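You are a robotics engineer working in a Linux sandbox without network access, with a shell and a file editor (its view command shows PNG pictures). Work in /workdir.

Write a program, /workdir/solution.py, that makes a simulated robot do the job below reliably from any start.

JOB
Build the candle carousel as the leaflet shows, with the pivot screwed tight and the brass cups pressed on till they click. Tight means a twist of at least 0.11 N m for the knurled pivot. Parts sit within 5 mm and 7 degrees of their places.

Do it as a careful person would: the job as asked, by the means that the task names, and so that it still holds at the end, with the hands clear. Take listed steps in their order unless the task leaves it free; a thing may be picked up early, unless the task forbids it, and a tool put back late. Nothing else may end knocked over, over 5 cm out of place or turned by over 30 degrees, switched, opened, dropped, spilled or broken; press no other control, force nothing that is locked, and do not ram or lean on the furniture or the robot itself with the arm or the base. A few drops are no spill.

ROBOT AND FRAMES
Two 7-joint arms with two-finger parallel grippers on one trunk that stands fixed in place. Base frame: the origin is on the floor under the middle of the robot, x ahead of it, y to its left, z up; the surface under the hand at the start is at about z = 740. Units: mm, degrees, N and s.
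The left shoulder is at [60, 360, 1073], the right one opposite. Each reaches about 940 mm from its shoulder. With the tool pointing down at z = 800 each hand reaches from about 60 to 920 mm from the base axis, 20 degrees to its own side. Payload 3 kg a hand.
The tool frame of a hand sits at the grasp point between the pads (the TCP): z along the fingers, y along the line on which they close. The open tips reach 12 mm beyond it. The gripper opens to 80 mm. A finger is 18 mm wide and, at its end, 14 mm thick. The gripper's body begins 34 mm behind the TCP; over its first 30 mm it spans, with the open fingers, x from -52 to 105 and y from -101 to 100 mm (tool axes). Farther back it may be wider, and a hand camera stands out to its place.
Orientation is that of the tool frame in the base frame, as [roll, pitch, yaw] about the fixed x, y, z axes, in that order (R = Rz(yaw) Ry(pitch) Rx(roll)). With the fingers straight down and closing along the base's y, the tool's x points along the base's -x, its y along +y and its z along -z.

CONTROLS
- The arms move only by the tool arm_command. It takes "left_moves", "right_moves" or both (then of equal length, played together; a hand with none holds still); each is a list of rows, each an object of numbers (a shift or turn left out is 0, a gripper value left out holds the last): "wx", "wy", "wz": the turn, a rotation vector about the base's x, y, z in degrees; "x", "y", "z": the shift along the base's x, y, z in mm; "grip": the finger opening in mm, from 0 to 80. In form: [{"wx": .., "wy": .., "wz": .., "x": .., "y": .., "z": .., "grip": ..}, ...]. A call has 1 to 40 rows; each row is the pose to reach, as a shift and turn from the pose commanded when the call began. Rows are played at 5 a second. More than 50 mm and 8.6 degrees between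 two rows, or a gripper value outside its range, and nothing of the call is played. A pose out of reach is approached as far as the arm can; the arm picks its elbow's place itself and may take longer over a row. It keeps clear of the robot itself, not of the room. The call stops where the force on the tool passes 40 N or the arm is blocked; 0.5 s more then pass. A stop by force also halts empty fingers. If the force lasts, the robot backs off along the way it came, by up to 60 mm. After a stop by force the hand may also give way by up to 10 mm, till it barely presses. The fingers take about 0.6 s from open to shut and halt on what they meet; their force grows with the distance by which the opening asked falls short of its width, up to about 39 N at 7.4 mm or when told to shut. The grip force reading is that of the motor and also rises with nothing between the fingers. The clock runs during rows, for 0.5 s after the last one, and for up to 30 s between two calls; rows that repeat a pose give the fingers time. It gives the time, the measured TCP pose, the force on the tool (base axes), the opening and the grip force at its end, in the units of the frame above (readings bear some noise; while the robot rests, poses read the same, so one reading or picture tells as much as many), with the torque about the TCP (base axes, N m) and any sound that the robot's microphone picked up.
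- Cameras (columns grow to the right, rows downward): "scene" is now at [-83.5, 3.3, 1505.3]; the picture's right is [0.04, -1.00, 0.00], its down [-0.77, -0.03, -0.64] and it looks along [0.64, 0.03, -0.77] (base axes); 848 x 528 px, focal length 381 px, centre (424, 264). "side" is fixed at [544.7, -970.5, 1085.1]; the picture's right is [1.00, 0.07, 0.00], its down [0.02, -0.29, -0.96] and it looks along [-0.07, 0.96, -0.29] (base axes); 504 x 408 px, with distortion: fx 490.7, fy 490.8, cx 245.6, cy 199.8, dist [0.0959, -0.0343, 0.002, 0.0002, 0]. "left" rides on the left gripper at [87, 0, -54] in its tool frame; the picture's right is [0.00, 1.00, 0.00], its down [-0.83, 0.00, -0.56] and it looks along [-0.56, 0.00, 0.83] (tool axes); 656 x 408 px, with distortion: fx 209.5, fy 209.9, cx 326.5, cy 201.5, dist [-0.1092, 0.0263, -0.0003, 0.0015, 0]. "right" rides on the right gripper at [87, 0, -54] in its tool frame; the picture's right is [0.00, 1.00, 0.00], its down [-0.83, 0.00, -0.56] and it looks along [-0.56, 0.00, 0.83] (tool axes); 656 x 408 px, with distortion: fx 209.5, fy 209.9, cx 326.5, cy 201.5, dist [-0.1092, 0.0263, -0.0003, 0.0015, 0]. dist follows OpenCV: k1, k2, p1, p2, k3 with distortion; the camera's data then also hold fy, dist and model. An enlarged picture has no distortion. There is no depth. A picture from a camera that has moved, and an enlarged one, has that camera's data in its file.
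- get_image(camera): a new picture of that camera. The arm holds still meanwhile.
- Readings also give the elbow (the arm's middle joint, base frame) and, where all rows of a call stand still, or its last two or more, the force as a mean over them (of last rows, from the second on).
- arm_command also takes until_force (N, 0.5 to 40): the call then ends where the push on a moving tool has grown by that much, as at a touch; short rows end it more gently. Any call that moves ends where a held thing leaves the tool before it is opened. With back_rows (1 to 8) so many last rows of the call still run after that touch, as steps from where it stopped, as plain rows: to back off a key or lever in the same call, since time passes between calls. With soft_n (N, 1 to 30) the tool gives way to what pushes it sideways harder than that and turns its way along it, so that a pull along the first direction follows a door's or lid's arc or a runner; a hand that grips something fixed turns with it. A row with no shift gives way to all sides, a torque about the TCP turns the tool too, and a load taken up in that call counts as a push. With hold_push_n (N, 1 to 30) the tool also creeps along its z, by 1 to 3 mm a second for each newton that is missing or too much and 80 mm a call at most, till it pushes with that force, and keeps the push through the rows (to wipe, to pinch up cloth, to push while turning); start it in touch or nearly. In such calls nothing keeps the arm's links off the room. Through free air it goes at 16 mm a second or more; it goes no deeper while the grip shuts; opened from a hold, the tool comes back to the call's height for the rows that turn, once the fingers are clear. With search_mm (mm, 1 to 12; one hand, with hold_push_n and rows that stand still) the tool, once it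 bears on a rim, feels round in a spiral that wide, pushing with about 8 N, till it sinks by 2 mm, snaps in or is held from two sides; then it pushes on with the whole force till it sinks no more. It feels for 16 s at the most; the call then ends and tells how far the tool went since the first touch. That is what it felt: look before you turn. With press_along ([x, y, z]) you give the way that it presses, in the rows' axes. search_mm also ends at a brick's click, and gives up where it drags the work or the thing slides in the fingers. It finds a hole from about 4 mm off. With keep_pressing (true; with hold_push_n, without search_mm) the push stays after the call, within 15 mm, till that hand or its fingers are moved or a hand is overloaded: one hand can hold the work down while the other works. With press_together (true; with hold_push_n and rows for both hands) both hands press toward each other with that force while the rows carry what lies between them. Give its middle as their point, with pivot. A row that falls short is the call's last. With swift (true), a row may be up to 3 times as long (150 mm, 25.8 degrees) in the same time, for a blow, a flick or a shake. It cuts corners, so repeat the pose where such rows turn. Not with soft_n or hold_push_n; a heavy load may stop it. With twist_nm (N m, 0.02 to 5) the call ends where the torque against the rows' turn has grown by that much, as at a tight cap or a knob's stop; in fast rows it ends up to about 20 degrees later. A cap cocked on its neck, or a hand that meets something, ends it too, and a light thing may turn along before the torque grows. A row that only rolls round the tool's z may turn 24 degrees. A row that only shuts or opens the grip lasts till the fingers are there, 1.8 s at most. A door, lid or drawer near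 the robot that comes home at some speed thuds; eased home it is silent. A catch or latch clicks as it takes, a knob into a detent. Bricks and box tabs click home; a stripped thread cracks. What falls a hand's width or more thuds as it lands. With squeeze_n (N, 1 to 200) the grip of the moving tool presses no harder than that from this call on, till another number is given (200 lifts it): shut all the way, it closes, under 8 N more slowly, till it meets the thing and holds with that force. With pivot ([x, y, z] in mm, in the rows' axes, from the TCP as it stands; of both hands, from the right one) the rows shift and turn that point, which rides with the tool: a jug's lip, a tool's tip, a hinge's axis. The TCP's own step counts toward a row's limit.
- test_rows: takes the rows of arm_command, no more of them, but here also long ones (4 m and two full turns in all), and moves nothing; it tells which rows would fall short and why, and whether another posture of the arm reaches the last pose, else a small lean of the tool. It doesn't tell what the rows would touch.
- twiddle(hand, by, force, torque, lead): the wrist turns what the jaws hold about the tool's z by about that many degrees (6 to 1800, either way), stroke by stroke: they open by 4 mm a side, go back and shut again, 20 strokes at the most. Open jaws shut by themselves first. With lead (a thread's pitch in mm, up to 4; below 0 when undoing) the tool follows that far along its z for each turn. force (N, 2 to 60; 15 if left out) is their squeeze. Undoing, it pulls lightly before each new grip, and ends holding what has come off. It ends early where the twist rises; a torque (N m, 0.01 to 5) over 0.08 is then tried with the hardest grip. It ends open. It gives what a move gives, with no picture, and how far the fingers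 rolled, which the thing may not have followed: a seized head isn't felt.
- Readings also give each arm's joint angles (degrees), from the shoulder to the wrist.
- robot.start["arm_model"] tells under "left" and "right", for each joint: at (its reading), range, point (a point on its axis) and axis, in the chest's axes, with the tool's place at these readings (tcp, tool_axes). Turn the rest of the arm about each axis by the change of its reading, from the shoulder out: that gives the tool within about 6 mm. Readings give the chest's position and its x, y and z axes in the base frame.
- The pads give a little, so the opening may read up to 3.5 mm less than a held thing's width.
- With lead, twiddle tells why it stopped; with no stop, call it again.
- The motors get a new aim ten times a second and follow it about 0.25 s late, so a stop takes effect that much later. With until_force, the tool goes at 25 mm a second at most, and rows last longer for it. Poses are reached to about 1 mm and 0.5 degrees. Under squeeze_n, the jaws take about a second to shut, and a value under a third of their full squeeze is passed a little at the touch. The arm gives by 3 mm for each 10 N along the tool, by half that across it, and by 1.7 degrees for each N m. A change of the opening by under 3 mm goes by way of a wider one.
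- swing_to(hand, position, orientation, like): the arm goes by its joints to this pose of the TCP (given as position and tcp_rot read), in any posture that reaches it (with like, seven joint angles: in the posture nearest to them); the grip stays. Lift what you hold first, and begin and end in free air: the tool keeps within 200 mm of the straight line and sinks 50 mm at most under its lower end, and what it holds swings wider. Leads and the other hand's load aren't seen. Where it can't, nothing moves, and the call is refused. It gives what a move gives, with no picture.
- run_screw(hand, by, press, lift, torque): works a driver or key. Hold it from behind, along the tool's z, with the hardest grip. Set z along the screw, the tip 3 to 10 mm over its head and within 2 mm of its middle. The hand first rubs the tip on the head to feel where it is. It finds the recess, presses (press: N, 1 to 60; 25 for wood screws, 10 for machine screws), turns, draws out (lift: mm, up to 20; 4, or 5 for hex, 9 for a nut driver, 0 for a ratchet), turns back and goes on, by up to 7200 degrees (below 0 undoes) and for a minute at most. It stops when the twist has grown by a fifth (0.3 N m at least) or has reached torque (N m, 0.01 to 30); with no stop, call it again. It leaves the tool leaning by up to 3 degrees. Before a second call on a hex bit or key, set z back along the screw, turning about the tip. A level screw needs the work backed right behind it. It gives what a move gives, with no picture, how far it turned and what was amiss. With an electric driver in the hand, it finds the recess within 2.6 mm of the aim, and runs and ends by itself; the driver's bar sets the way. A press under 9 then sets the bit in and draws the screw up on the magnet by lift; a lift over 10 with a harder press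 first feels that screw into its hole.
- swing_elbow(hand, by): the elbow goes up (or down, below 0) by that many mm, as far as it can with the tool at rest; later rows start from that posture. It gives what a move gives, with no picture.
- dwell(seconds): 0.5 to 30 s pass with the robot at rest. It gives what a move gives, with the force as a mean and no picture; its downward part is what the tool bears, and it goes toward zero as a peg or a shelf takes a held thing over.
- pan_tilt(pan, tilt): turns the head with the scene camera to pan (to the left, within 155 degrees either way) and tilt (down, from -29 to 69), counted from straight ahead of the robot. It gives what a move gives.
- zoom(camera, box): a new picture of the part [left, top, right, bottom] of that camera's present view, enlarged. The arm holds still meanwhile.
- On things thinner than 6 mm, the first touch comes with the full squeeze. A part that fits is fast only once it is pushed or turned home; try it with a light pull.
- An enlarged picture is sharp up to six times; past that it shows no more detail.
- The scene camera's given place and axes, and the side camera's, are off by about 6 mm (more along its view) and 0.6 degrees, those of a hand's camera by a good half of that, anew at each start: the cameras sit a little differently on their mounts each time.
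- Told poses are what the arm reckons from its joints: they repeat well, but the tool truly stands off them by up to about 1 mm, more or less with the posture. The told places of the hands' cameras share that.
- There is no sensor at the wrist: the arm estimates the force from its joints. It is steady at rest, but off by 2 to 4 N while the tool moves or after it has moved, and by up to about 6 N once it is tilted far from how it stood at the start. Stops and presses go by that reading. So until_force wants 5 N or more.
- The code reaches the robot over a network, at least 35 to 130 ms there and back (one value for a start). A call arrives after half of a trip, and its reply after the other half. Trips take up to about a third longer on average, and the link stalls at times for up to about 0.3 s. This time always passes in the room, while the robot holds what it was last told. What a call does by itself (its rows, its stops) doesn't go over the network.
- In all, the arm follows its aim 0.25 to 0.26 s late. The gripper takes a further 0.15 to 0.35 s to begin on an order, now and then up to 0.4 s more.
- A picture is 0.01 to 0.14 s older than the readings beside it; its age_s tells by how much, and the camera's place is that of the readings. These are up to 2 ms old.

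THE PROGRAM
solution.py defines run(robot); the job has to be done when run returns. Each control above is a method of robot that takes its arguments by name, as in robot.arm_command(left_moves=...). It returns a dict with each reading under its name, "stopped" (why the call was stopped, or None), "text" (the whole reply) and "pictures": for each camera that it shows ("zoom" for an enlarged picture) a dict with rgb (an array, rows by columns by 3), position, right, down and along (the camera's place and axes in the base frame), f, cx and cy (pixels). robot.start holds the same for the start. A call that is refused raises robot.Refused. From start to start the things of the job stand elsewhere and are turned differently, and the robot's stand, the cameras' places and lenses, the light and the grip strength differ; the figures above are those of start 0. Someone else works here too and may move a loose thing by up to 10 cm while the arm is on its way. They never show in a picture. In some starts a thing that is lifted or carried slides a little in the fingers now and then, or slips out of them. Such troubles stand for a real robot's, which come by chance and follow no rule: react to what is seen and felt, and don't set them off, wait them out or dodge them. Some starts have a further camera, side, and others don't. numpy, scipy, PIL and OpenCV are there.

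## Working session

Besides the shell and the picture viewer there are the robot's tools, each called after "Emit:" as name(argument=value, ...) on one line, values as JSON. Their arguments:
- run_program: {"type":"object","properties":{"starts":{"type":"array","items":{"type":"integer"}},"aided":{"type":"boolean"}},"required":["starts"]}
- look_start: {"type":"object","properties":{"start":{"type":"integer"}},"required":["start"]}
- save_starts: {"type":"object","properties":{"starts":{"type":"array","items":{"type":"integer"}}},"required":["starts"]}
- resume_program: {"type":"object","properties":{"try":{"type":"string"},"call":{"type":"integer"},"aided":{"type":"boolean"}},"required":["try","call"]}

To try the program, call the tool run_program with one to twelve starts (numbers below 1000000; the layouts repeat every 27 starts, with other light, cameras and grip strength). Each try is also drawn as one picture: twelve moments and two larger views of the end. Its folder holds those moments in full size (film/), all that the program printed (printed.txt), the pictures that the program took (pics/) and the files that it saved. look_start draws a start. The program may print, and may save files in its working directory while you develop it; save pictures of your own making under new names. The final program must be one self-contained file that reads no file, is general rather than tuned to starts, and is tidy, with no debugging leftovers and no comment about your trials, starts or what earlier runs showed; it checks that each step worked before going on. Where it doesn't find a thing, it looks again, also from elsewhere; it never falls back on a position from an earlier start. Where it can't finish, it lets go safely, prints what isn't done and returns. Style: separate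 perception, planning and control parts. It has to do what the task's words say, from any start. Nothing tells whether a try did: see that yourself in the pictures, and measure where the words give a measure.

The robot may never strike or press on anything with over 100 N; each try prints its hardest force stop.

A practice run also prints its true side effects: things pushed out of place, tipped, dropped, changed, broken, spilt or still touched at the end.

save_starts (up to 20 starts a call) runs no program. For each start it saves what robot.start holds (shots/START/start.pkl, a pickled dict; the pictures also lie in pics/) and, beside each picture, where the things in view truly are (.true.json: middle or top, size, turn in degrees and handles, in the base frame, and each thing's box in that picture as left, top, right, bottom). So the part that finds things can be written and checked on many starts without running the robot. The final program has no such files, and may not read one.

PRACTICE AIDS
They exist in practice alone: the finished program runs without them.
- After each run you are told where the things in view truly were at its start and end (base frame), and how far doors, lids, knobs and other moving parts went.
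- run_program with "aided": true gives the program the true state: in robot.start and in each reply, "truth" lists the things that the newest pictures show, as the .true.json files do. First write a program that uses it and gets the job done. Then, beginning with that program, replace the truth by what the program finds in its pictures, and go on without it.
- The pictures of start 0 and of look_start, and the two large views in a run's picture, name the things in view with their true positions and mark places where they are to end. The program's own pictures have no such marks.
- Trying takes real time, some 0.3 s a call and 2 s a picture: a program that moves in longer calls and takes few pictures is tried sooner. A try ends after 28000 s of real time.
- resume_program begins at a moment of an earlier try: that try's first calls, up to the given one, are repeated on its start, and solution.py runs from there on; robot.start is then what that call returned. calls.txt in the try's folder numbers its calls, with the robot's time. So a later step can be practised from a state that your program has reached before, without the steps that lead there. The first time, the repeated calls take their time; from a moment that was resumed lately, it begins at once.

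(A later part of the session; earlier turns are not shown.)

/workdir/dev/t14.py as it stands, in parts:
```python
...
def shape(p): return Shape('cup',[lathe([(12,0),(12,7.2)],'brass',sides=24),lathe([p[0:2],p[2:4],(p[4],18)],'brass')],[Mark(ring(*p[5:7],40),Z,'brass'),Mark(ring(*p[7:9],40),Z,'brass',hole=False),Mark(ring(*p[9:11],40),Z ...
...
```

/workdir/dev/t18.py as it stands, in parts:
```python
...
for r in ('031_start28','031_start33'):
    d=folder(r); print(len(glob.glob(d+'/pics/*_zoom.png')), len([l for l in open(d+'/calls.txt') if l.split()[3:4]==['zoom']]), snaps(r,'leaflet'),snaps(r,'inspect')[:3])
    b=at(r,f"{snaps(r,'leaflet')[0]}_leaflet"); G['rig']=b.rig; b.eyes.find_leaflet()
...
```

Emit:
run_program(starts=[531726,134177,897490,29663,653030,331975,165393,140918,847528,737830,913680,36899])

```text
start 531726: the program ran to its end; ended at 1080 s after 794 calls; force stops 0; side effects: none; picture: runs/034_start531726/film.png
truly, at the start (base frame, mm): carousel turntable middle [833.0, 90.0, 823.0], turned -90.0 degrees; wooden cactus figure middle [569.0, -420.0, 766.0], turned -177.0 degrees; wooden cactus figure middle [949.0, -468.0, 766.0], turned -98.0 degrees; wooden cactus figure middle [592.0, -385.0, 775.0], turned 103.0 degrees; round pink tealight middle [831.0, -495.0, 757.0], turned -113.0 degrees; round pink tealight middle [732.0, -614.0, 748.0], turned -77.0 degrees; round pink tealight middle [767.0, -426.0, 757.0], turned -88.0 degrees; round pink tealight middle [826.0, -292.0, 757.0], turned -155.0 degrees; vane hub middle [580.0, -115.0, 755.0], turned -32.0 degrees; pink vane middle [618.0, 242.0, 771.0], turned 90.0 degrees; pink vane middle [670.0, 242.0, 771.0], turned 90.0 degrees; pink vane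 middle [664.0, 344.0, 746.0], turned 4.0 degrees; pink vane middle [774.0, 242.0, 771.0], turned 90.0 degrees; pink vane middle [826.0, 242.0, 771.0], turned 90.0 degrees; pink vane middle [929.0, 317.0, 750.0], turned 172.0 degrees; knurled pivot middle [604.0, 120.0, 788.0], turned 170.0 degrees
truly, at the end (base frame, mm): carousel turntable middle [783.0, -111.0, 857.0], turned 24.0 degrees; wooden cactus figure middle [763.0, -139.0, 809.0], turned 106.0 degrees; wooden cactus figure middle [769.0, -79.0, 809.0], turned -113.0 degrees; wooden cactus figure middle [818.0, -115.0, 809.0], turned 158.0 degrees; round pink tealight middle [845.0, -57.0, 786.0], turned -68.0 degrees; round pink tealight middle [728.0, -48.0, 786.0], turned -31.0 degrees; round pink tealight middle [720.0, -165.0, 786.0], turned -73.0 degrees; round pink tealight middle [837.0, -174.0, 786.0], turned -125.0 degrees; vane hub middle [784.0, -111.0, 919.0], turned -34.0 degrees; pink vane middle [838.0, -148.0, 926.0], turned -34.0 degrees; pink vane middle [724.0, -140.0, 926.0], turned -154.0 degrees; pink vane middle [843.0, -82.0, 926.0], turned 26.0 degrees; pink vane middle [729.0, -74.0, 926.0], turned 146.0 degrees; pink vane middle [789.0, -45.0, 926.0], turned 86.0 degrees; pink vane middle [779.0, -177.0, 926.0], turned -94.0 degrees; knurled pivot middle [783.0, -111.0, 806.0], turned 144.0 degrees
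a pivot is in place
the pivot is tight
a cup is in place
a cup is in place
a cup is in place
a cup is in place
a tealight is in place
a tealight is in place
a tealight is in place
a tealight is in place
a turntable is in place
a cactus is in place
a cactus is in place
a cactus is in place
a hub is in place
a vane is in place
a vane is in place
a vane is in place
a vane is in place
a vane is in place
a vane is in place
the carousel is built

start 134177: the program ran to its end; ended at 993 s after 778 calls; force stops 0; side effects: none; picture: runs/034_start134177/film.png
truly, at the start (base frame, mm): carousel turntable middle [644.0, 102.0, 823.0], turned 42.0 degrees; wooden cactus figure middle [568.0, -469.0, 775.0], turned -66.0 degrees; wooden cactus figure middle [442.0, -263.0, 775.0], turned -77.0 degrees; wooden cactus figure middle [734.0, -468.0, 775.0], turned 38.0 degrees; round pink tealight middle [635.0, -506.0, 757.0], turned 114.0 degrees; round pink tealight middle [652.0, -346.0, 757.0], turned -177.0 degrees; round pink tealight middle [443.0, -507.0, 757.0], turned -115.0 degrees; round pink tealight middle [803.0, -354.0, 748.0], turned 87.0 degrees; vane hub middle [447.0, -150.0, 757.0], turned 69.0 degrees; pink vane middle [420.0, 102.0, 749.0], turned -87.0 degrees; pink vane middle [520.0, 242.0, 771.0], turned 90.0 degrees; pink vane middle [449.0, 327.0, 747.0], turned -176.0 degrees; pink vane middle [624.0, 242.0, 771.0], turned 90.0 degrees; pink vane middle [796.0, 162.0, 751.0], turned -23.0 degrees; pink vane middle [801.0, 260.0, 751.0], turned 157.0 degrees; knurled pivot middle [527.0, 104.0, 788.0], turned 92.0 degrees
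truly, at the end (base frame, mm): carousel turntable middle [633.0, -111.0, 857.0], turned 143.0 degrees; wooden cactus figure middle [668.0, -115.0, 809.0], turned 53.0 degrees; wooden cactus figure middle [612.0, -140.0, 809.0], turned -167.0 degrees; wooden cactus figure middle [620.0, -80.0, 809.0], turned -54.0 degrees; round pink tealight middle [697.0, -58.0, 786.0], turned 159.0 degrees; round pink tealight middle [570.0, -165.0, 786.0], turned -147.0 degrees; round pink tealight middle [580.0, -48.0, 786.0], turned -62.0 degrees; round pink tealight middle [687.0, -175.0, 786.0], turned 132.0 degrees; vane hub middle [634.0, -112.0, 919.0], turned 78.0 degrees; pink vane middle [683.0, -156.0, 926.0], turned -42.0 degrees; pink vane middle [585.0, -68.0, 926.0], turned 138.0 degrees; pink vane middle [571.0, -132.0, 926.0], turned -162.0 degrees; pink vane middle [647.0, -47.0, 926.0], turned 78.0 degrees; pink vane middle [696.0, -92.0, 926.0], turned 18.0 degrees; pink vane middle [620.0, -176.0, 926.0], turned -102.0 degrees; knurled pivot middle [633.0, -112.0, 806.0], turned 57.0 degrees
a pivot is in place
the pivot is tight
a cup is in place
a cup is in place
a cup is in place
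a cup is in place
a tealight is in place
a tealight is in place
a tealight is in place
a tealight is in place
a turntable is in place
a cactus is in place
a cactus is in place
a cactus is in place
a hub is in place
a vane is in place
a vane is in place
a vane is in place
trying again: the left arm stopped: stopped in row 7 (left hand): the held thing left the tool; the commanded pose is now the measured one
trying again: the vane slipped out of the fingers
a vane is in place
a vane is in place
a vane is in place
the carousel is built

start 897490: the program ran to its end; ended at 1117 s after 786 calls; force stops 0; side effects: none; picture: runs/034_start897490/film.png
truly, at the start (base frame, mm): carousel turntable middle [633.0, 140.0, 823.0], turned -90.0 degrees; wooden cactus figure middle [486.0, -427.0, 775.0], turned -47.0 degrees; wooden cactus figure middle [615.0, -242.0, 775.0], turned 80.0 degrees; wooden cactus figure middle [605.0, -511.0, 766.0], turned -42.0 degrees; round pink tealight middle [613.0, -407.0, 757.0], turned 65.0 degrees; round pink tealight middle [381.0, -407.0, 754.0], turned -30.0 degrees; round pink tealight middle [516.0, -322.0, 757.0], turned -148.0 degrees; round pink tealight middle [696.0, -391.0, 757.0], turned -85.0 degrees; vane hub middle [518.0, 140.0, 757.0], turned -90.0 degrees; pink vane middle [377.0, -8.0, 751.0], turned -75.0 degrees; pink vane middle [387.0, 258.0, 755.0], turned -89.0 degrees; pink vane middle [522.0, 292.0, 771.0], turned 90.0 degrees; pink vane middle [574.0, 292.0, 771.0], turned 90.0 degrees; pink vane middle [659.0, 365.0, 751.0], turned 41.0 degrees; pink vane middle [756.0, 280.0, 746.0], turned 98.0 degrees; knurled pivot middle [447.0, 173.0, 788.0], turned 173.0 degrees
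truly, at the end (base frame, mm): carousel turntable middle [583.0, -60.0, 857.0], turned 22.0 degrees; wooden cactus figure middle [562.0, -87.0, 809.0], turned -92.0 degrees; wooden cactus figure middle [570.0, -27.0, 809.0], turned -133.0 degrees; wooden cactus figure middle [618.0, -64.0, 809.0], turned 31.0 degrees; round pink tealight middle [519.0, -112.0, 786.0], turned 96.0 degrees; round pink tealight middle [530.0, 5.0, 786.0], turned -17.0 degrees; round pink tealight middle [648.0, -7.0, 786.0], turned -133.0 degrees; round pink tealight middle [636.0, -124.0, 786.0], turned -56.0 degrees; vane hub middle [583.0, -60.0, 919.0], turned -98.0 degrees; pink vane middle [522.0, -85.0, 926.0], turned -158.0 degrees; pink vane middle [644.0, -35.0, 926.0], turned 22.0 degrees; pink vane middle [574.0, -125.0, 926.0], turned -98.0 degrees; pink vane middle [592.0, 5.0, 926.0], turned 82.0 degrees; pink vane middle [635.0, -100.0, 926.0], turned -38.0 degrees; pink vane middle [531.0, -19.0, 926.0], turned 142.0 degrees; knurled pivot middle [583.0, -60.0, 806.0], turned 152.0 degrees
a pivot is in place
the pivot is tight
a cup is in place
a cup is in place
a cup is in place
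a cup is in place
a tealight is in place
a tealight is in place
a tealight is in place
a tealight is in place
a turntable is in place
a cactus is in place
a cactus is in place
a cactus is in place
a hub is in place
a vane is in place
a vane is in place
a vane is in place
a vane is in place
a vane is in place
trying again: the left arm stopped: stopped in row 5 (left hand): the force on the tool changed by as much as was asked; the commanded pose now lies on the row's line, as far along as the tool got
a vane is in place
the carousel is built

start 29663: the program ran to its end; ended at 1122 s after 812 calls; force stops 0; side effects: none; picture: runs/034_start29663/film.png
truly, at the start (base frame, mm): carousel turntable middle [793.0, 308.0, 823.0], turned 29.0 degrees; wooden cactus figure middle [711.0, -325.0, 775.0], turned 80.0 degrees; wooden cactus figure middle [793.0, -323.0, 775.0], turned 120.0 degrees; wooden cactus figure middle [578.0, -317.0, 775.0], turned -103.0 degrees; round pink tealight middle [549.0, -363.0, 748.0], turned 85.0 degrees; round pink tealight middle [659.0, -434.0, 748.0], turned -166.0 degrees; round pink tealight middle [553.0, -159.0, 757.0], turned -165.0 degrees; round pink tealight middle [757.0, -262.0, 757.0], turned -156.0 degrees; vane hub middle [666.0, 317.0, 757.0], turned -15.0 degrees; pink vane middle [568.0, 442.0, 771.0], turned 90.0 degrees; pink vane middle [620.0, 442.0, 771.0], turned 90.0 degrees; pink vane middle [510.0, 253.0, 744.0], turned 58.0 degrees; pink vane middle [742.0, 517.0, 751.0], turned 90.0 degrees; pink vane middle [899.0, 481.0, 746.0], turned 75.0 degrees; pink vane middle [828.0, 442.0, 771.0], turned 90.0 degrees; knurled pivot middle [515.0, 365.0, 779.0], turned 103.0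 degrees
truly, at the end (base frame, mm): carousel turntable middle [735.0, 91.0, 857.0], turned -98.0 degrees; wooden cactus figure middle [769.0, 86.0, 809.0], turned -129.0 degrees; wooden cactus figure middle [721.0, 123.0, 809.0], turned 45.0 degrees; wooden cactus figure middle [713.0, 63.0, 809.0], turned -178.0 degrees; round pink tealight middle [799.0, 142.0, 786.0], turned 145.0 degrees; round pink tealight middle [787.0, 26.0, 786.0], turned -135.0 degrees; round pink tealight middle [681.0, 154.0, 786.0], turned -135.0 degrees; round pink tealight middle [671.0, 38.0, 786.0], turned -126.0 degrees; vane hub middle [735.0, 91.0, 919.0], turned -39.0 degrees; pink vane middle [797.0, 114.0, 926.0], turned 21.0 degrees; pink vane middle [786.0, 49.0, 926.0], turned -39.0 degrees; pink vane middle [724.0, 26.0, 926.0], turned -99.0 degrees; pink vane middle [684.0, 132.0, 926.0], turned 141.0 degrees; pink vane middle [746.0, 155.0, 926.0], turned 81.0 degrees; pink vane middle [673.0, 67.0, 926.0], turned -159.0 degrees; knurled pivot middle [734.0, 90.0, 806.0], turned 83.0 degrees
a pivot is in place
the pivot is tight
a cup is in place
a cup is in place
a cup is in place
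a cup is in place
a tealight is in place
a tealight is in place
a tealight is in place
a tealight is in place
a turntable is in place
a cactus is in place
a cactus is in place
a cactus is in place
a hub is in place
a vane is in place
a vane is in place
a vane is in place
a vane is in place
a vane is in place
a vane is in place
the carousel is built

start 653030: the program ran to its end; ended at 1159 s after 848 calls; force stops 0; side effects: none; picture: runs/034_start653030/film.png
truly, at the start (base frame, mm): carousel turntable middle [733.0, 240.0, 823.0], turned -90.0 degrees; wooden cactus figure middle [557.0, -356.0, 775.0], turned -142.0 degrees; wooden cactus figure middle [692.0, -280.0, 775.0], turned 3.0 degrees; wooden cactus figure middle [820.0, -261.0, 766.0], turned -150.0 degrees; round pink tealight middle [527.0, -166.0, 757.0], turned -64.0 degrees; round pink tealight middle [607.0, -195.0, 757.0], turned -89.0 degrees; round pink tealight middle [704.0, -447.0, 748.0], turned 162.0 degrees; round pink tealight middle [812.0, -333.0, 756.0], turned 120.0 degrees; vane hub middle [477.0, 209.0, 755.0], turned -84.0 degrees; pink vane middle [675.0, 495.0, 748.0], turned -16.0 degrees; pink vane middle [514.0, 489.0, 749.0], turned -25.0 degrees; pink vane middle [613.0, 393.0, 762.0], turned -176.0 degrees; pink vane middle [864.0, 365.0, 746.0], turned 163.0 degrees; pink vane middle [726.0, 392.0, 771.0], turned 90.0 degrees; pink vane middle [840.0, 466.0, 751.0], turned 1.0 degrees; knurled pivot middle [645.0, 234.0, 788.0], turned 131.0 degrees
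truly, at the end (base frame, mm): carousel turntable middle [681.0, 42.0, 857.0], turned 24.0 degrees; wooden cactus figure middle [667.0, 74.0, 809.0], turned 55.0 degrees; wooden cactus figure middle [661.0, 13.0, 809.0], turned -42.0 degrees; wooden cactus figure middle [717.0, 38.0, 809.0], turned 14.0 degrees; round pink tealight middle [628.0, 105.0, 786.0], turned -34.0 degrees; round pink tealight middle [735.0, -21.0, 786.0], turned -89.0 degrees; round pink tealight middle [619.0, -12.0, 786.0], turned -150.0 degrees; round pink tealight middle [744.0, 95.0, 786.0], turned 153.0 degrees; vane hub middle [681.0, 42.0, 919.0], turned -39.0 degrees; pink vane middle [672.0, -24.0, 926.0], turned -99.0 degrees; pink vane middle [743.0, 65.0, 926.0], turned 21.0 degrees; pink vane middle [630.0, 83.0, 926.0], turned 141.0 degrees; pink vane middle [620.0, 17.0, 926.0], turned -159.0 degrees; pink vane middle [691.0, 107.0, 926.0], turned 81.0 degrees; pink vane middle [733.0, 1.0, 926.0], turned -39.0 degrees; knurled pivot middle [681.0, 41.0, 806.0], turned 112.0 degrees
a pivot is in place
the pivot is tight
a cup is in place
a cup is in place
a cup is in place
a cup is in place
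a tealight is in place
a tealight is in place
a tealight is in place
a tealight is in place
a turntable is in place
a cactus is in place
a cactus is in place
a cactus is in place
a hub is in place
a vane is in place
a vane is in place
a vane is in place
a vane is in place
a vane is in place
a vane is in place
the carousel is built

start 331975: the program ran to its end; ended at 1188 s after 825 calls; force stops 0; side effects: none; picture: runs/034_start331975/film.png
truly, at the start (base frame, mm): carousel turntable middle [633.0, 140.0, 823.0], turned -90.0 degrees; wooden cactus figure middle [486.0, -427.0, 775.0], turned -47.0 degrees; wooden cactus figure middle [615.0, -242.0, 775.0], turned 80.0 degrees; wooden cactus figure middle [605.0, -511.0, 766.0], turned -42.0 degrees; round pink tealight middle [613.0, -407.0, 757.0], turned 65.0 degrees; round pink tealight middle [381.0, -407.0, 754.0], turned -30.0 degrees; round pink tealight middle [516.0, -322.0, 757.0], turned -148.0 degrees; round pink tealight middle [696.0, -391.0, 757.0], turned -85.0 degrees; vane hub middle [518.0, 140.0, 757.0], turned -90.0 degrees; pink vane middle [377.0, -8.0, 751.0], turned -75.0 degrees; pink vane middle [387.0, 258.0, 755.0], turned -89.0 degrees; pink vane middle [522.0, 292.0, 771.0], turned 90.0 degrees; pink vane middle [574.0, 292.0, 771.0], turned 90.0 degrees; pink vane middle [659.0, 364.0, 751.0], turned 41.0 degrees; pink vane middle [756.0, 279.0, 746.0], turned 98.0 degrees; knurled pivot middle [447.0, 173.0, 788.0], turned 173.0 degrees
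truly, at the end (base frame, mm): carousel turntable middle [583.0, -59.0, 857.0], turned 27.0 degrees; wooden cactus figure middle [564.0, -88.0, 809.0], turned -92.0 degrees; wooden cactus figure middle [567.0, -28.0, 809.0], turned -131.0 degrees; wooden cactus figure middle [618.0, -61.0, 809.0], turned 48.0 degrees; round pink tealight middle [640.0, -119.0, 786.0], turned 95.0 degrees; round pink tealight middle [526.0, 2.0, 786.0], turned 1.0 degrees; round pink tealight middle [643.0, -2.0, 786.0], turned -118.0 degrees; round pink tealight middle [523.0, -116.0, 786.0], turned -56.0 degrees; vane hub middle [583.0, -59.0, 919.0], turned -91.0 degrees; pink vane middle [582.0, -124.0, 926.0], turned -91.0 degrees; pink vane middle [527.0, -24.0, 926.0], turned 149.0 degrees; pink vane middle [526.0, -90.0, 926.0], turned -151.0 degrees; pink vane middle [641.0, -27.0, 926.0], turned 29.0 degrees; pink vane middle [639.0, -93.0, 926.0], turned -31.0 degrees; pink vane middle [585.0, 7.0, 926.0], turned 89.0 degrees; knurled pivot middle [583.0, -59.0, 806.0], turned 146.0 degrees
a pivot is in place
the pivot is tight
a cup is in place
a cup is in place
a cup is in place
a cup is in place
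a tealight is in place
a tealight is in place
a tealight is in place
a tealight is in place
a turntable is in place
a cactus is in place
a cactus is in place
a cactus is in place
trying again: the left arm stopped: stopped in row 7 (left hand): the held thing left the tool; the commanded pose is now the measured one
trying again: the hub slipped out of the fingers
trying again: the left arm stopped: stopped in row 7 (left hand): the held thing left the tool; the commanded pose is now the measured one
trying again: the hub slipped out of the fingers
a hub is in place
a vane is in place
a vane is in place
a vane is in place
trying again: the vane or its seat has moved
trying again: the vane or its seat has moved
a vane is in place
a vane is in place
a vane is in place
the carousel is built

start 165393: the program ran to its end; ended at 1051 s after 776 calls; force stops 0; side effects: none; picture: runs/034_start165393/film.png
truly, at the start (base frame, mm): carousel turntable middle [683.0, 190.0, 823.0], turned -90.0 degrees; wooden cactus figure middle [722.0, -325.0, 775.0], turned 166.0 degrees; wooden cactus figure middle [705.0, -235.0, 775.0], turned -6.0 degrees; wooden cactus figure middle [442.0, -460.0, 766.0], turned 170.0 degrees; round pink tealight middle [418.0, -389.0, 748.0], turned -108.0 degrees; round pink tealight middle [772.0, -267.0, 753.0], turned 26.0 degrees; round pink tealight middle [519.0, -255.0, 757.0], turned 97.0 degrees; round pink tealight middle [598.0, -500.0, 748.0], turned 88.0 degrees; vane hub middle [425.0, -20.0, 754.0], turned 43.0 degrees; pink vane middle [468.0, 342.0, 771.0], turned 90.0 degrees; pink vane middle [520.0, 342.0, 771.0], turned 90.0 degrees; pink vane middle [572.0, 342.0, 771.0], turned 90.0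 degrees; pink vane middle [556.0, 223.0, 755.0], turned 97.0 degrees; pink vane middle [814.0, 391.0, 746.0], turned 83.0 degrees; pink vane middle [728.0, 342.0, 771.0], turned 90.0 degrees; knurled pivot middle [641.0, 416.0, 788.0], turned -16.0 degrees
truly, at the end (base frame, mm): carousel turntable middle [633.0, -10.0, 857.0], turned 23.0 degrees; wooden cactus figure middle [612.0, -38.0, 809.0], turned -64.0 degrees; wooden cactus figure middle [667.0, -14.0, 809.0], turned 174.0 degrees; wooden cactus figure middle [619.0, 22.0, 809.0], turned -11.0 degrees; round pink tealight middle [581.0, 55.0, 786.0], turned -93.0 degrees; round pink tealight middle [698.0, 42.0, 786.0], turned 51.0 degrees; round pink tealight middle [569.0, -62.0, 786.0], turned 123.0 degrees; round pink tealight middle [685.0, -75.0, 786.0], turned 133.0 degrees; vane hub middle [633.0, -9.0, 919.0], turned 23.0 degrees; pink vane middle [685.0, -49.0, 926.0], turned -37.0 degrees; pink vane middle [694.0, 16.0, 926.0], turned 23.0 degrees; pink vane middle [625.0, -75.0, 926.0], turned -97.0 degrees; pink vane middle [580.0, 30.0, 926.0], turned 143.0 degrees; pink vane middle [572.0, -35.0, 926.0], turned -157.0 degrees; pink vane middle [641.0, 56.0, 926.0], turned 83.0 degrees; knurled pivot middle [633.0, -10.0, 806.0], turned -52.0 degrees
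a pivot is in place
the pivot is tight
a cup is in place
a cup is in place
a cup is in place
trying again: the left arm stopped: stopped in row 7 (left hand): the held thing left the tool; the commanded pose is now the measured one
trying again: the cup slipped out of the fingers
a cup is in place
a tealight is in place
a tealight is in place
a tealight is in place
a tealight is in place
a turntable is in place
a cactus is in place
a cactus is in place
a cactus is in place
a hub is in place
a vane is in place
a vane is in place
a vane is in place
a vane is in place
a vane is in place
a vane is in place
the carousel is built

start 140918: the program ran to its end; ended at 1154 s after 830 calls; force stops 1, the hardest at 40 N; side effects: none; picture: runs/034_start140918/film.png
truly, at the start (base frame, mm): carousel turntable middle [683.0, 240.0, 823.0], turned -90.0 degrees; wooden cactus figure middle [744.0, -250.0, 758.0], turned 59.0 degrees; wooden cactus figure middle [581.0, -248.0, 775.0], turned -9.0 degrees; wooden cactus figure middle [774.0, -229.0, 766.0], turned 62.0 degrees; round pink tealight middle [698.0, -377.0, 757.0], turned 5.0 degrees; round pink tealight middle [647.0, -227.0, 757.0], turned 77.0 degrees; round pink tealight middle [767.0, -334.0, 754.0], turned 164.0 degrees; round pink tealight middle [613.0, -331.0, 757.0], turned -36.0 degrees; vane hub middle [564.0, 255.0, 757.0], turned 17.0 degrees; pink vane middle [432.0, 243.0, 751.0], turned 42.0 degrees; pink vane middle [441.0, 436.0, 756.0], turned 87.0 degrees; pink vane middle [590.0, 488.0, 751.0], turned 82.0 degrees; pink vane middle [819.0, 396.0, 746.0], turned 177.0 degrees; pink vane middle [692.0, 420.0, 762.0], turned -142.0 degrees; pink vane middle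 [802.0, 327.0, 751.0], turned 173.0 degrees; knurled pivot middle [445.0, 52.0, 788.0], turned -94.0 degrees
truly, at the end (base frame, mm): carousel turntable middle [632.0, 42.0, 857.0], turned 144.0 degrees; wooden cactus figure middle [667.0, 38.0, 809.0], turned -74.0 degrees; wooden cactus figure middle [612.0, 14.0, 809.0], turned -60.0 degrees; wooden cactus figure middle [618.0, 74.0, 809.0], turned -15.0 degrees; round pink tealight middle [570.0, -13.0, 786.0], turned 50.0 degrees; round pink tealight middle [688.0, -21.0, 786.0], turned 92.0 degrees; round pink tealight middle [694.0, 97.0, 786.0], turned -165.0 degrees; round pink tealight middle [578.0, 104.0, 786.0], turned 39.0 degrees; vane hub middle [632.0, 42.0, 919.0], turned 24.0 degrees; pink vane middle [626.0, -24.0, 926.0], turned -96.0 degrees; pink vane middle [639.0, 107.0, 926.0], turned 84.0 degrees; pink vane middle [686.0, 3.0, 926.0], turned -36.0 degrees; pink vane middle [692.0, 69.0, 926.0], turned 24.0 degrees; pink vane middle [579.0, 80.0, 926.0], turned 144.0 degrees; pink vane middle [572.0, 15.0, 926.0], turned -156.0 degrees; knurled pivot middle [632.0, 42.0, 806.0], turned -83.0 degrees
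a pivot is in place
the pivot is tight
a cup is in place
a cup is in place
a cup is in place
a cup is in place
a tealight is in place
a tealight is in place
a tealight is in place
a tealight is in place
a turntable is in place
a cactus is in place
a cactus is in place
a cactus is in place
a hub is in place
a vane is in place
a vane is in place
trying again: the left arm stopped: stopped in row 1 (left hand): the force on the tool passed its limit at 40 N (the readings are from after the stop); the commanded pose is now the measured one
a vane is in place
a vane is in place
a vane is in place
a vane is in place
the carousel is built

start 847528: the program ran to its end; ended at 1057 s after 769 calls; force stops 0; side effects: none; picture: runs/034_start847528/film.png
truly, at the start (base frame, mm): carousel turntable middle [783.0, 240.0, 823.0], turned -90.0 degrees; wooden cactus figure middle [726.0, -325.0, 775.0], turned 66.0 degrees; wooden cactus figure middle [686.0, -335.0, 775.0], turned -74.0 degrees; wooden cactus figure middle [692.0, -412.0, 766.0], turned 36.0 degrees; round pink tealight middle [531.0, -160.0, 754.0], turned -105.0 degrees; round pink tealight middle [551.0, -95.0, 757.0], turned -13.0 degrees; round pink tealight middle [852.0, -295.0, 757.0], turned 54.0 degrees; round pink tealight middle [606.0, -462.0, 748.0], turned -99.0 degrees; vane hub middle [528.0, 41.0, 755.0], turned 70.0 degrees; pink vane middle [568.0, 392.0, 771.0], turned 90.0 degrees; pink vane middle [648.0, 286.0, 755.0], turned 2.0 degrees; pink vane middle [672.0, 392.0, 771.0], turned 90.0 degrees; pink vane middle [724.0, 392.0, 771.0], turned 90.0 degrees; pink vane middle [776.0, 392.0, 771.0], turned 90.0 degrees; pink vane middle [914.0, 409.0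, 746.0], turned 90.0 degrees; knurled pivot middle [511.0, 420.0, 779.0], turned -18.0 degrees
truly, at the end (base frame, mm): carousel turntable middle [732.0, 40.0, 857.0], turned 148.0 degrees; wooden cactus figure middle [716.0, 70.0, 809.0], turned -15.0 degrees; wooden cactus figure middle [714.0, 10.0, 809.0], turned -134.0 degrees; wooden cactus figure middle [767.0, 38.0, 809.0], turned 111.0 degrees; round pink tealight middle [796.0, 92.0, 786.0], turned -17.0 degrees; round pink tealight middle [680.0, 103.0, 786.0], turned 16.0 degrees; round pink tealight middle [785.0, -25.0, 786.0], turned 54.0 degrees; round pink tealight middle [668.0, -13.0, 786.0], turned -69.0 degrees; vane hub middle [732.0, 40.0, 919.0], turned 88.0 degrees; pink vane middle [674.0, 9.0, 926.0], turned -152.0 degrees; pink vane middle [788.0, 4.0, 926.0], turned -32.0 degrees; pink vane middle [791.0, 70.0, 926.0], turned 28.0 degrees; pink vane middle [735.0, 105.0, 926.0], turned 88.0 degrees; pink vane middle [730.0, -26.0, 926.0], turned -92.0 degrees; pink vane middle [677.0, 75.0, 926.0], turned 148.0 degrees; knurled pivot middle [732.0, 39.0, 806.0], turned -54.0 degrees
a pivot is in place
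the pivot is tight
a cup is in place
a cup is in place
a cup is in place
a cup is in place
a tealight is in place
a tealight is in place
a tealight is in place
a tealight is in place
a turntable is in place
a cactus is in place
a cactus is in place
a cactus is in place
a hub is in place
a vane is in place
a vane is in place
a vane is in place
a vane is in place
a vane is in place
a vane is in place
the carousel is built

start 737830: the program ran to its end; ended at 986 s after 766 calls; force stops 0; side effects: none; picture: runs/034_start737830/film.png
truly, at the start (base frame, mm): carousel turntable middle [734.0, 261.0, 823.0], turned -76.0 degrees; wooden cactus figure middle [503.0, -200.0, 775.0], turned -136.0 degrees; wooden cactus figure middle [572.0, -145.0, 775.0], turned -30.0 degrees; wooden cactus figure middle [824.0, -209.0, 766.0], turned 132.0 degrees; round pink tealight middle [640.0, -349.0, 757.0], turned 18.0 degrees; round pink tealight middle [569.0, -200.0, 757.0], turned -75.0 degrees; round pink tealight middle [654.0, -185.0, 757.0], turned -15.0 degrees; round pink tealight middle [865.0, -284.0, 748.0], turned -91.0 degrees; vane hub middle [509.0, 233.0, 757.0], turned 47.0 degrees; pink vane middle [494.0, 437.0, 751.0], turned -60.0 degrees; pink vane middle [570.0, 392.0, 771.0], turned 90.0 degrees; pink vane middle [622.0, 392.0, 771.0], turned 90.0 degrees; pink vane middle [674.0, 392.0, 771.0], turned 90.0 degrees; pink vane middle [726.0, 392.0, 771.0], turned 90.0 degrees; pink vane middle [778.0, 392.0, 771.0], turned 90.0 degrees; knurled pivot middle [882.0, 349.0, 779.0], turned -52.0 degrees
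truly, at the end (base frame, mm): carousel turntable middle [684.0, 41.0, 857.0], turned 27.0 degrees; wooden cactus figure middle [668.0, 72.0, 809.0], turned 30.0 degrees; wooden cactus figure middle [665.0, 12.0, 809.0], turned -104.0 degrees; wooden cactus figure middle [718.0, 39.0, 809.0], turned -78.0 degrees; round pink tealight middle [621.0, -15.0, 786.0], turned 68.0 degrees; round pink tealight middle [629.0, 103.0, 786.0], turned -44.0 degrees; round pink tealight middle [738.0, -22.0, 786.0], turned 30.0 degrees; round pink tealight middle [746.0, 95.0, 786.0], turned -61.0 degrees; vane hub middle [684.0, 41.0, 919.0], turned 29.0 degrees; pink vane middle [628.0, 75.0, 926.0], turned 149.0 degrees; pink vane middle [740.0, 7.0, 926.0], turned -31.0 degrees; pink vane middle [626.0, 9.0, 926.0], turned -151.0 degrees; pink vane middle [682.0, -25.0, 926.0], turned -91.0 degrees; pink vane middle [686.0, 107.0, 926.0], turned 89.0 degrees; pink vane middle [742.0, 73.0, 926.0], turned 29.0 degrees; knurled pivot middle [684.0, 40.0, 806.0], turned -71.0 degrees
a pivot is in place
the pivot is tight
a cup is in place
a cup is in place
a cup is in place
a cup is in place
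a tealight is in place
a tealight is in place
a tealight is in place
a tealight is in place
a turntable is in place
a cactus is in place
a cactus is in place
a cactus is in place
a hub is in place
a vane is in place
a vane is in place
a vane is in place
a vane is in place
a vane is in place
a vane is in place
the carousel is built

start 913680: the program ran to its end; ended at 948 s after 737 calls; force stops 0; side effects: none; picture: runs/034_start913680/film.png
truly, at the start (base frame, mm): carousel turntable middle [629.0, 271.0, 823.0], turned 89.0 degrees; wooden cactus figure middle [718.0, -319.0, 766.0], turned 122.0 degrees; wooden cactus figure middle [537.0, -305.0, 775.0], turned -7.0 degrees; wooden cactus figure middle [658.0, -150.0, 783.0], turned 128.0 degrees; round pink tealight middle [450.0, -197.0, 757.0], turned -55.0 degrees; round pink tealight middle [680.0, -377.0, 757.0], turned 76.0 degrees; round pink tealight middle [568.0, -262.0, 757.0], turned -89.0 degrees; round pink tealight middle [587.0, -354.0, 757.0], turned -26.0 degrees; vane hub middle [518.0, 240.0, 757.0], turned -90.0 degrees; pink vane middle [418.0, 392.0, 771.0], turned 90.0 degrees; pink vane middle [470.0, 392.0, 771.0], turned 90.0 degrees; pink vane middle [522.0, 392.0, 771.0], turned 90.0 degrees; pink vane middle [574.0, 392.0, 771.0], turned 90.0 degrees; pink vane middle [626.0, 392.0, 771.0], turned 90.0 degrees; pink vane middle [740.0, 360.0, 747.0], turned -109.0 degrees; knurled pivot middle [454.0, 291.0, 788.0], turned 131.0 degrees
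truly, at the end (base frame, mm): carousel turntable middle [581.0, 41.0, 857.0], turned -83.0 degrees; wooden cactus figure middle [560.0, 69.0, 809.0], turned 86.0 degrees; wooden cactus figure middle [616.0, 46.0, 809.0], turned 8.0 degrees; wooden cactus figure middle [568.0, 9.0, 809.0], turned 13.0 degrees; round pink tealight middle [526.0, 103.0, 786.0], turned -10.0 degrees; round pink tealight middle [520.0, -14.0, 786.0], turned 121.0 degrees; round pink tealight middle [638.0, -20.0, 786.0], turned -89.0 degrees; round pink tealight middle [644.0, 97.0, 786.0], turned 19.0 degrees; vane hub middle [582.0, 41.0, 919.0], turned -84.0 degrees; pink vane middle [589.0, -24.0, 926.0], turned -84.0 degrees; pink vane middle [521.0, 68.0, 926.0], turned 156.0 degrees; pink vane middle [642.0, 15.0, 926.0], turned -24.0 degrees; pink vane middle [635.0, 80.0, 926.0], turned 36.0 degrees; pink vane middle [529.0, 2.0, 926.0], turned -144.0 degrees; pink vane middle [575.0, 107.0, 926.0], turned 96.0 degrees; knurled pivot middle [582.0, 41.0, 806.0], turned 113.0 degrees
a pivot is in place
the pivot is tight
a cup is in place
a cup is in place
a cup is in place
a cup is in place
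a tealight is in place
a tealight is in place
a tealight is in place
a tealight is in place
a turntable is in place
a cactus is in place
a cactus is in place
a cactus is in place
a hub is in place
a vane is in place
a vane is in place
a vane is in place
a vane is in place
a vane is in place
a vane is in place
the carousel is built

start 36899: the program ran to its end; ended at 1099 s after 821 calls; force stops 0; side effects: none; picture: runs/034_start36899/film.png
truly, at the start (base frame, mm): carousel turntable middle [793.0, 308.0, 823.0], turned 29.0 degrees; wooden cactus figure middle [711.0, -325.0, 775.0], turned 80.0 degrees; wooden cactus figure middle [793.0, -323.0, 775.0], turned 120.0 degrees; wooden cactus figure middle [578.0, -317.0, 775.0], turned -103.0 degrees; round pink tealight middle [549.0, -363.0, 748.0], turned 85.0 degrees; round pink tealight middle [659.0, -435.0, 748.0], turned -166.0 degrees; round pink tealight middle [553.0, -159.0, 757.0], turned -165.0 degrees; round pink tealight middle [757.0, -262.0, 757.0], turned -156.0 degrees; vane hub middle [666.0, 317.0, 757.0], turned -15.0 degrees; pink vane middle [568.0, 442.0, 771.0], turned 90.0 degrees; pink vane middle [620.0, 442.0, 771.0], turned 90.0 degrees; pink vane middle [510.0, 253.0, 744.0], turned 58.0 degrees; pink vane middle [743.0, 517.0, 751.0], turned 90.0 degrees; pink vane middle [899.0, 480.0, 746.0], turned 75.0 degrees; pink vane middle [828.0, 442.0, 771.0], turned 90.0 degrees; knurled pivot middle [516.0, 364.0, 779.0], turned 103.0 degrees
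truly, at the end (base frame, mm): carousel turntable middle [732.0, 91.0, 857.0], turned -101.0 degrees; wooden cactus figure middle [766.0, 84.0, 809.0], turned -132.0 degrees; wooden cactus figure middle [721.0, 124.0, 809.0], turned 44.0 degrees; wooden cactus figure middle [709.0, 64.0, 809.0], turned -178.0 degrees; round pink tealight middle [797.0, 143.0, 786.0], turned 145.0 degrees; round pink tealight middle [668.0, 38.0, 786.0], turned -106.0 degrees; round pink tealight middle [680.0, 155.0, 786.0], turned -134.0 degrees; round pink tealight middle [784.0, 26.0, 786.0], turned -111.0 degrees; vane hub middle [732.0, 91.0, 919.0], turned -42.0 degrees; pink vane middle [719.0, 27.0, 926.0], turned -102.0 degrees; pink vane middle [746.0, 155.0, 926.0], turned 78.0 degrees; pink vane middle [782.0, 47.0, 926.0], turned -42.0 degrees; pink vane middle [670.0, 70.0, 926.0], turned -162.0 degrees; pink vane middle [684.0, 135.0, 926.0], turned 138.0 degrees; pink vane middle [795.0, 111.0, 926.0], turned 18.0 degrees; knurled pivot middle [732.0, 91.0, 806.0], turned 82.0 degrees
a pivot is in place
the pivot is tight
a cup is in place
a cup is in place
a cup is in place
a cup is in place
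a tealight is in place
a tealight is in place
a tealight is in place
a tealight is in place
a turntable is in place
a cactus is in place
a cactus is in place
a cactus is in place
a hub is in place
a vane is in place
a vane is in place
a vane is in place
a vane is in place
a vane is in place
a vane is in place
the carousel is built
```

```bash
cd /workdir/runs; ls 034_start140918 034_start140918/film; head -5 034_start140918/calls.txt | cut -c1-300; grep -c -i "snap\|click" 034_*/calls.txt; grep -i -h "thud\|crack" 034_*/calls.txt | cut -c1-200 | head; ls 034_start140918/pics | tail -4
```

```text
034_start140918:
calls.txt
film
film.png
pics
printed.txt
solution.py

034_start140918/film:
00_0s.png
01_34s.png
02_90s.png
03_129s.png
04_183s.png
05_256s.png
06_400s.png
07_554s.png
08_691s.png
09_807s.png
10_994s.png
11_1154s.png
1 1.6 s arm_command
2 3.2 s swing_to
3 4.2 s arm_command
4 5.8 s swing_to
5 6.0 s zoom
034_start134177/calls.txt:0
034_start140918/calls.txt:0
034_start165393/calls.txt:0
034_start29663/calls.txt:0
034_start331975/calls.txt:0
034_start36899/calls.txt:0
034_start531726/calls.txt:0
034_start653030/calls.txt:0
034_start737830/calls.txt:0
034_start847528/calls.txt:0
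034_start897490/calls.txt:0
034_start913680/calls.txt:0
886_zoom.json
886_zoom.png
887_zoom.json
887_zoom.png
```

View /workdir/runs/034_start331975/film.png

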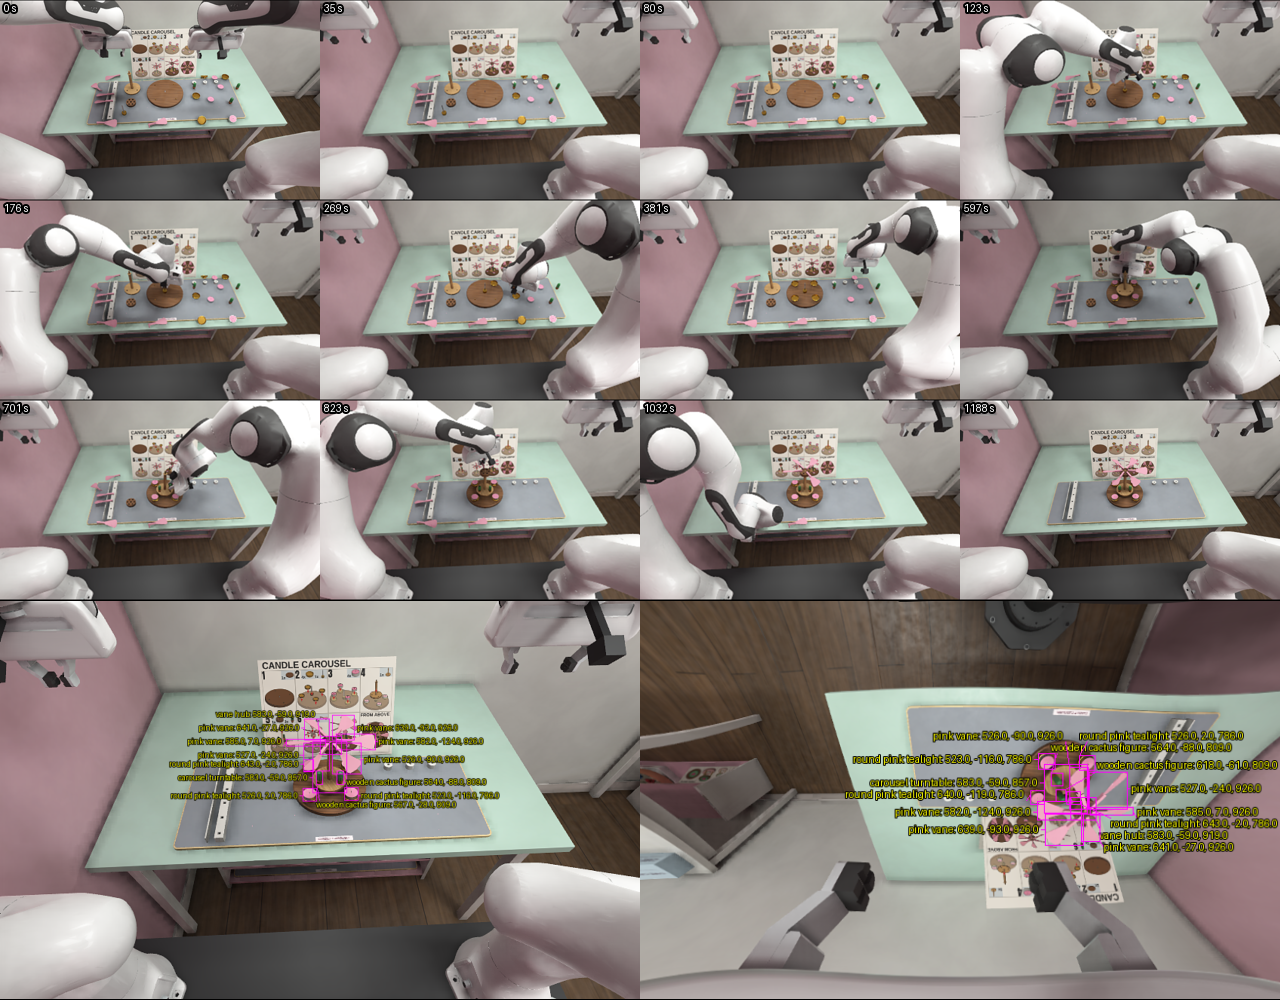

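```bash
cd /workdir/dev; cat > t19.py <<'E'
import glob,os,cv2,numpy as np,json
tiles=[]
for d in sorted(glob.glob('/workdir/runs/034_*')):
    calls=[l.split() for l in open(d+'/calls.txt')]
    z=[int(c[0]) for c in calls if c[3]=='zoom']
    fs=sorted(glob.glob(d+'/pics/*_zoom.png'),key=lambda f:int(os.path.basename(f).split('_')[0]))
    # first picture of the last long run of zooms (the audit)
    runs=np.split(np.arange(len(z)),np.where(np.diff(z)>1)[0]+1); r=[r for r in runs if len(r)>=14][-1]
    im=cv2.imread(fs[r[0]]); k=min(400/im.shape[1],330/im.shape[0]); im=cv2.resize(im,None,fx=k,fy=k,interpolation=cv2.INTER_AREA)
    t=np.zeros((330,400,3),np.uint8); t[:im.shape[0],:im.shape[1]]=im; cv2.putText(t,d.split('start')[1],(4,18),0,.6,(0,255,255),2); tiles.append(t)
cv2.imwrite('/workdir/v/ends034.png',np.vstack([np.hstack(tiles[i:i+4]) for i in (0,4,8)]))
E
python t19.py
cat > t20.py <<'E'
import numpy as np
# pivot; turntable x y yaw; cacti; tealights; hub x y yaw; vanes x y yaw
R={531726:((783,-111),(783,-111,24),[(763,-139),(769,-79),(818,-115)],[(845,-57),(728,-48),(720,-165),(837,-174)],(784,-111,-34),[(838,-148,-34),(724,-140,-154),(843,-82,26),(729,-74,146),(789,-45,86),(779,-177,-94)]),
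134177:((633,-112),(633,-111,143),[(668,-115),(612,-140),(620,-80)],[(697,-58),(570,-165),(580,-48),(687,-175)],(634,-112,78),[(683,-156,-42),(585,-68,138),(571,-132,-162),(647,-47,78),(696,-92,18),(620,-176,-102)]),
897490:((583,-60),(583,-60,22),[(562,-87),(570,-27),(618,-64)],[(519,-112),(530,5),(648,-7),(636,-124)],(583,-60,-98),[(522,-85,-158),(644,-35,22),(574,-125,-98),(592,5,82),(635,-100,-38),(531,-19,142)]),
29663:((734,90),(735,91,-98),[(769,86),(721,123),(713,63)],[(799,142),(787,26),(681,154),(671,38)],(735,91,-39),[(797,114,21),(786,49,-39),(724,26,-99),(684,132,141),(746,155,81),(673,67,-159)]),
653030:((681,41),(681,42,24),[(667,74),(661,13),(717,38)],[(628,105),(735,-21),(619,-12),(744,95)],(681,42,-39),[(672,-24,-99),(743,65,21),(630,83,141),(620,17,-159),(691,107,81),(733,1,-39)]),
331975:((583,-59),(583,-59,27),[(564,-88),(567,-28),(618,-61)],[(640,-119),(526,2),(643,-2),(523,-116)],(583,-59,-91),[(582,-124,-91),(527,-24,149),(526,-90,-151),(641,-27,29),(639,-93,-31),(585,7,89)]),
165393:((633,-10),(633,-10,23),[(612,-38),(667,-14),(619,22)],[(581,55),(698,42),(569,-62),(685,-75)],(633,-9,23),[(685,-49,-37),(694,16,23),(625,-75,-97),(580,30,143),(572,-35,-157),(641,56,83)]),
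140918:((632,42),(632,42,144),[(667,38),(612,14),(618,74)],[(570,-13),(688,-21),(694,97),(578,104)],(632,42,24),[(626,-24,-96),(639,107,84),(686,3,-36),(692,69,24),(579,80,144),(572,15,-156)]),
847528:((732,39),(732,40,148),[(716,70),(714,10),(767,38)],[(796,92),(680,103),(785,-25),(668,-13)],(732,40,88),[(674,9,-152),(788,4,-32),(791,70,28),(735,105,88),(730,-26,-92),(677,75,148)]),
737830:((684,40),(684,41,27),[(668,72),(665,12),(718,39)],[(621,-15),(629,103),(738,-22),(746,95)],(684,41,29),[(628,75,149),(740,7,-31),(626,9,-151),(682,-25,-91),(686,107,89),(742,73,29)]),
913680:((582,41),(581,41,-83),[(560,69),(616,46),(568,9)],[(526,103),(520,-14),(638,-20),(644,97)],(582,41,-84),[(589,-24,-84),(521,68,156),(642,15,-24),(635,80,36),(529,2,-144),(575,107,96)]),
36899:((732,91),(732,91,-101),[(766,84),(721,124),(709,64)],[(797,143),(668,38),(680,155),(784,26)],(732,91,-42),[(719,27,-102),(746,155,78),(782,47,-42),(670,70,-162),(684,135,138),(795,111,18)])}
c=lambda p:complex(p[0],p[1]); e=lambda a:np.exp(1j*np.radians(a))
for s,(p,t,cs,ts,h,vs) in R.items():
    by=np.degrees(np.angle(-np.mean([(c(x)-c(p))**4 for x in ts])))/4
    off=lambda pts,o,r,a0,n:max(min(abs(c(x)-c(o)-r*e(a0+k*360/n)) for k in range(n)) for x in pts)
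    print(s,f"base turned {by:.1f} | tealight {off(ts,p,83,45+by,4):.1f} turntable {abs(c(t)-c(p)):.1f} cactus {off(cs,t,35,t[2]+90,3):.1f} hub {abs(c(h)-c(p)):.1f} vane {off(vs,h,65.6,h[2],6):.1f} mm, {max(abs((v[2]-h[2]+30)%60-30) for v in vs)} deg; hub vs turntable {(h[2]-t[2]+30)%60-30}")
E
python t20.py
```

```text
531726 base turned -4.2 | tealight 0.8 turntable 0.0 cactus 0.7 hub 1.0 vane 1.1 mm, 0 deg; hub vs turntable 2
134177 base turned -4.9 | tealight 0.7 turntable 1.0 cactus 1.4 hub 1.0 vane 1.1 mm, 0 deg; hub vs turntable -5
897490 base turned -5.7 | tealight 0.9 turntable 0.0 cactus 0.9 hub 0.0 vane 0.7 mm, 0 deg; hub vs turntable 0
29663 base turned -5.6 | tealight 1.3 turntable 1.4 cactus 1.0 hub 1.4 vane 1.1 mm, 0 deg; hub vs turntable -1
653030 base turned -4.6 | tealight 1.4 turntable 1.0 cactus 1.2 hub 1.0 vane 1.7 mm, 0 deg; hub vs turntable -3
331975 base turned -1.6 | tealight 0.7 turntable 0.0 cactus 0.4 hub 0.0 vane 1.2 mm, 0 deg; hub vs turntable 2
165393 base turned -6.2 | tealight 0.7 turntable 0.0 cactus 0.8 hub 1.0 vane 0.9 mm, 0 deg; hub vs turntable 0
140918 base turned -3.5 | tealight 1.3 turntable 0.0 cactus 0.7 hub 0.0 vane 1.1 mm, 0 deg; hub vs turntable 0
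847528 base turned -5.6 | tealight 0.7 turntable 1.0 cactus 1.0 hub 1.0 vane 1.3 mm, 0 deg; hub vs turntable 0
737830 base turned -3.8 | tealight 0.8 turntable 1.0 cactus 1.0 hub 1.0 vane 0.9 mm, 0 deg; hub vs turntable 2
913680 base turned -2.9 | tealight 0.7 turntable 1.0 cactus 0.8 hub 0.0 vane 1.1 mm, 0 deg; hub vs turntable -1
36899 base turned -6.0 | tealight 0.9 turntable 0.0 cactus 0.6 hub 0.0 vane 1.3 mm, 0 deg; hub vs turntable -1
```

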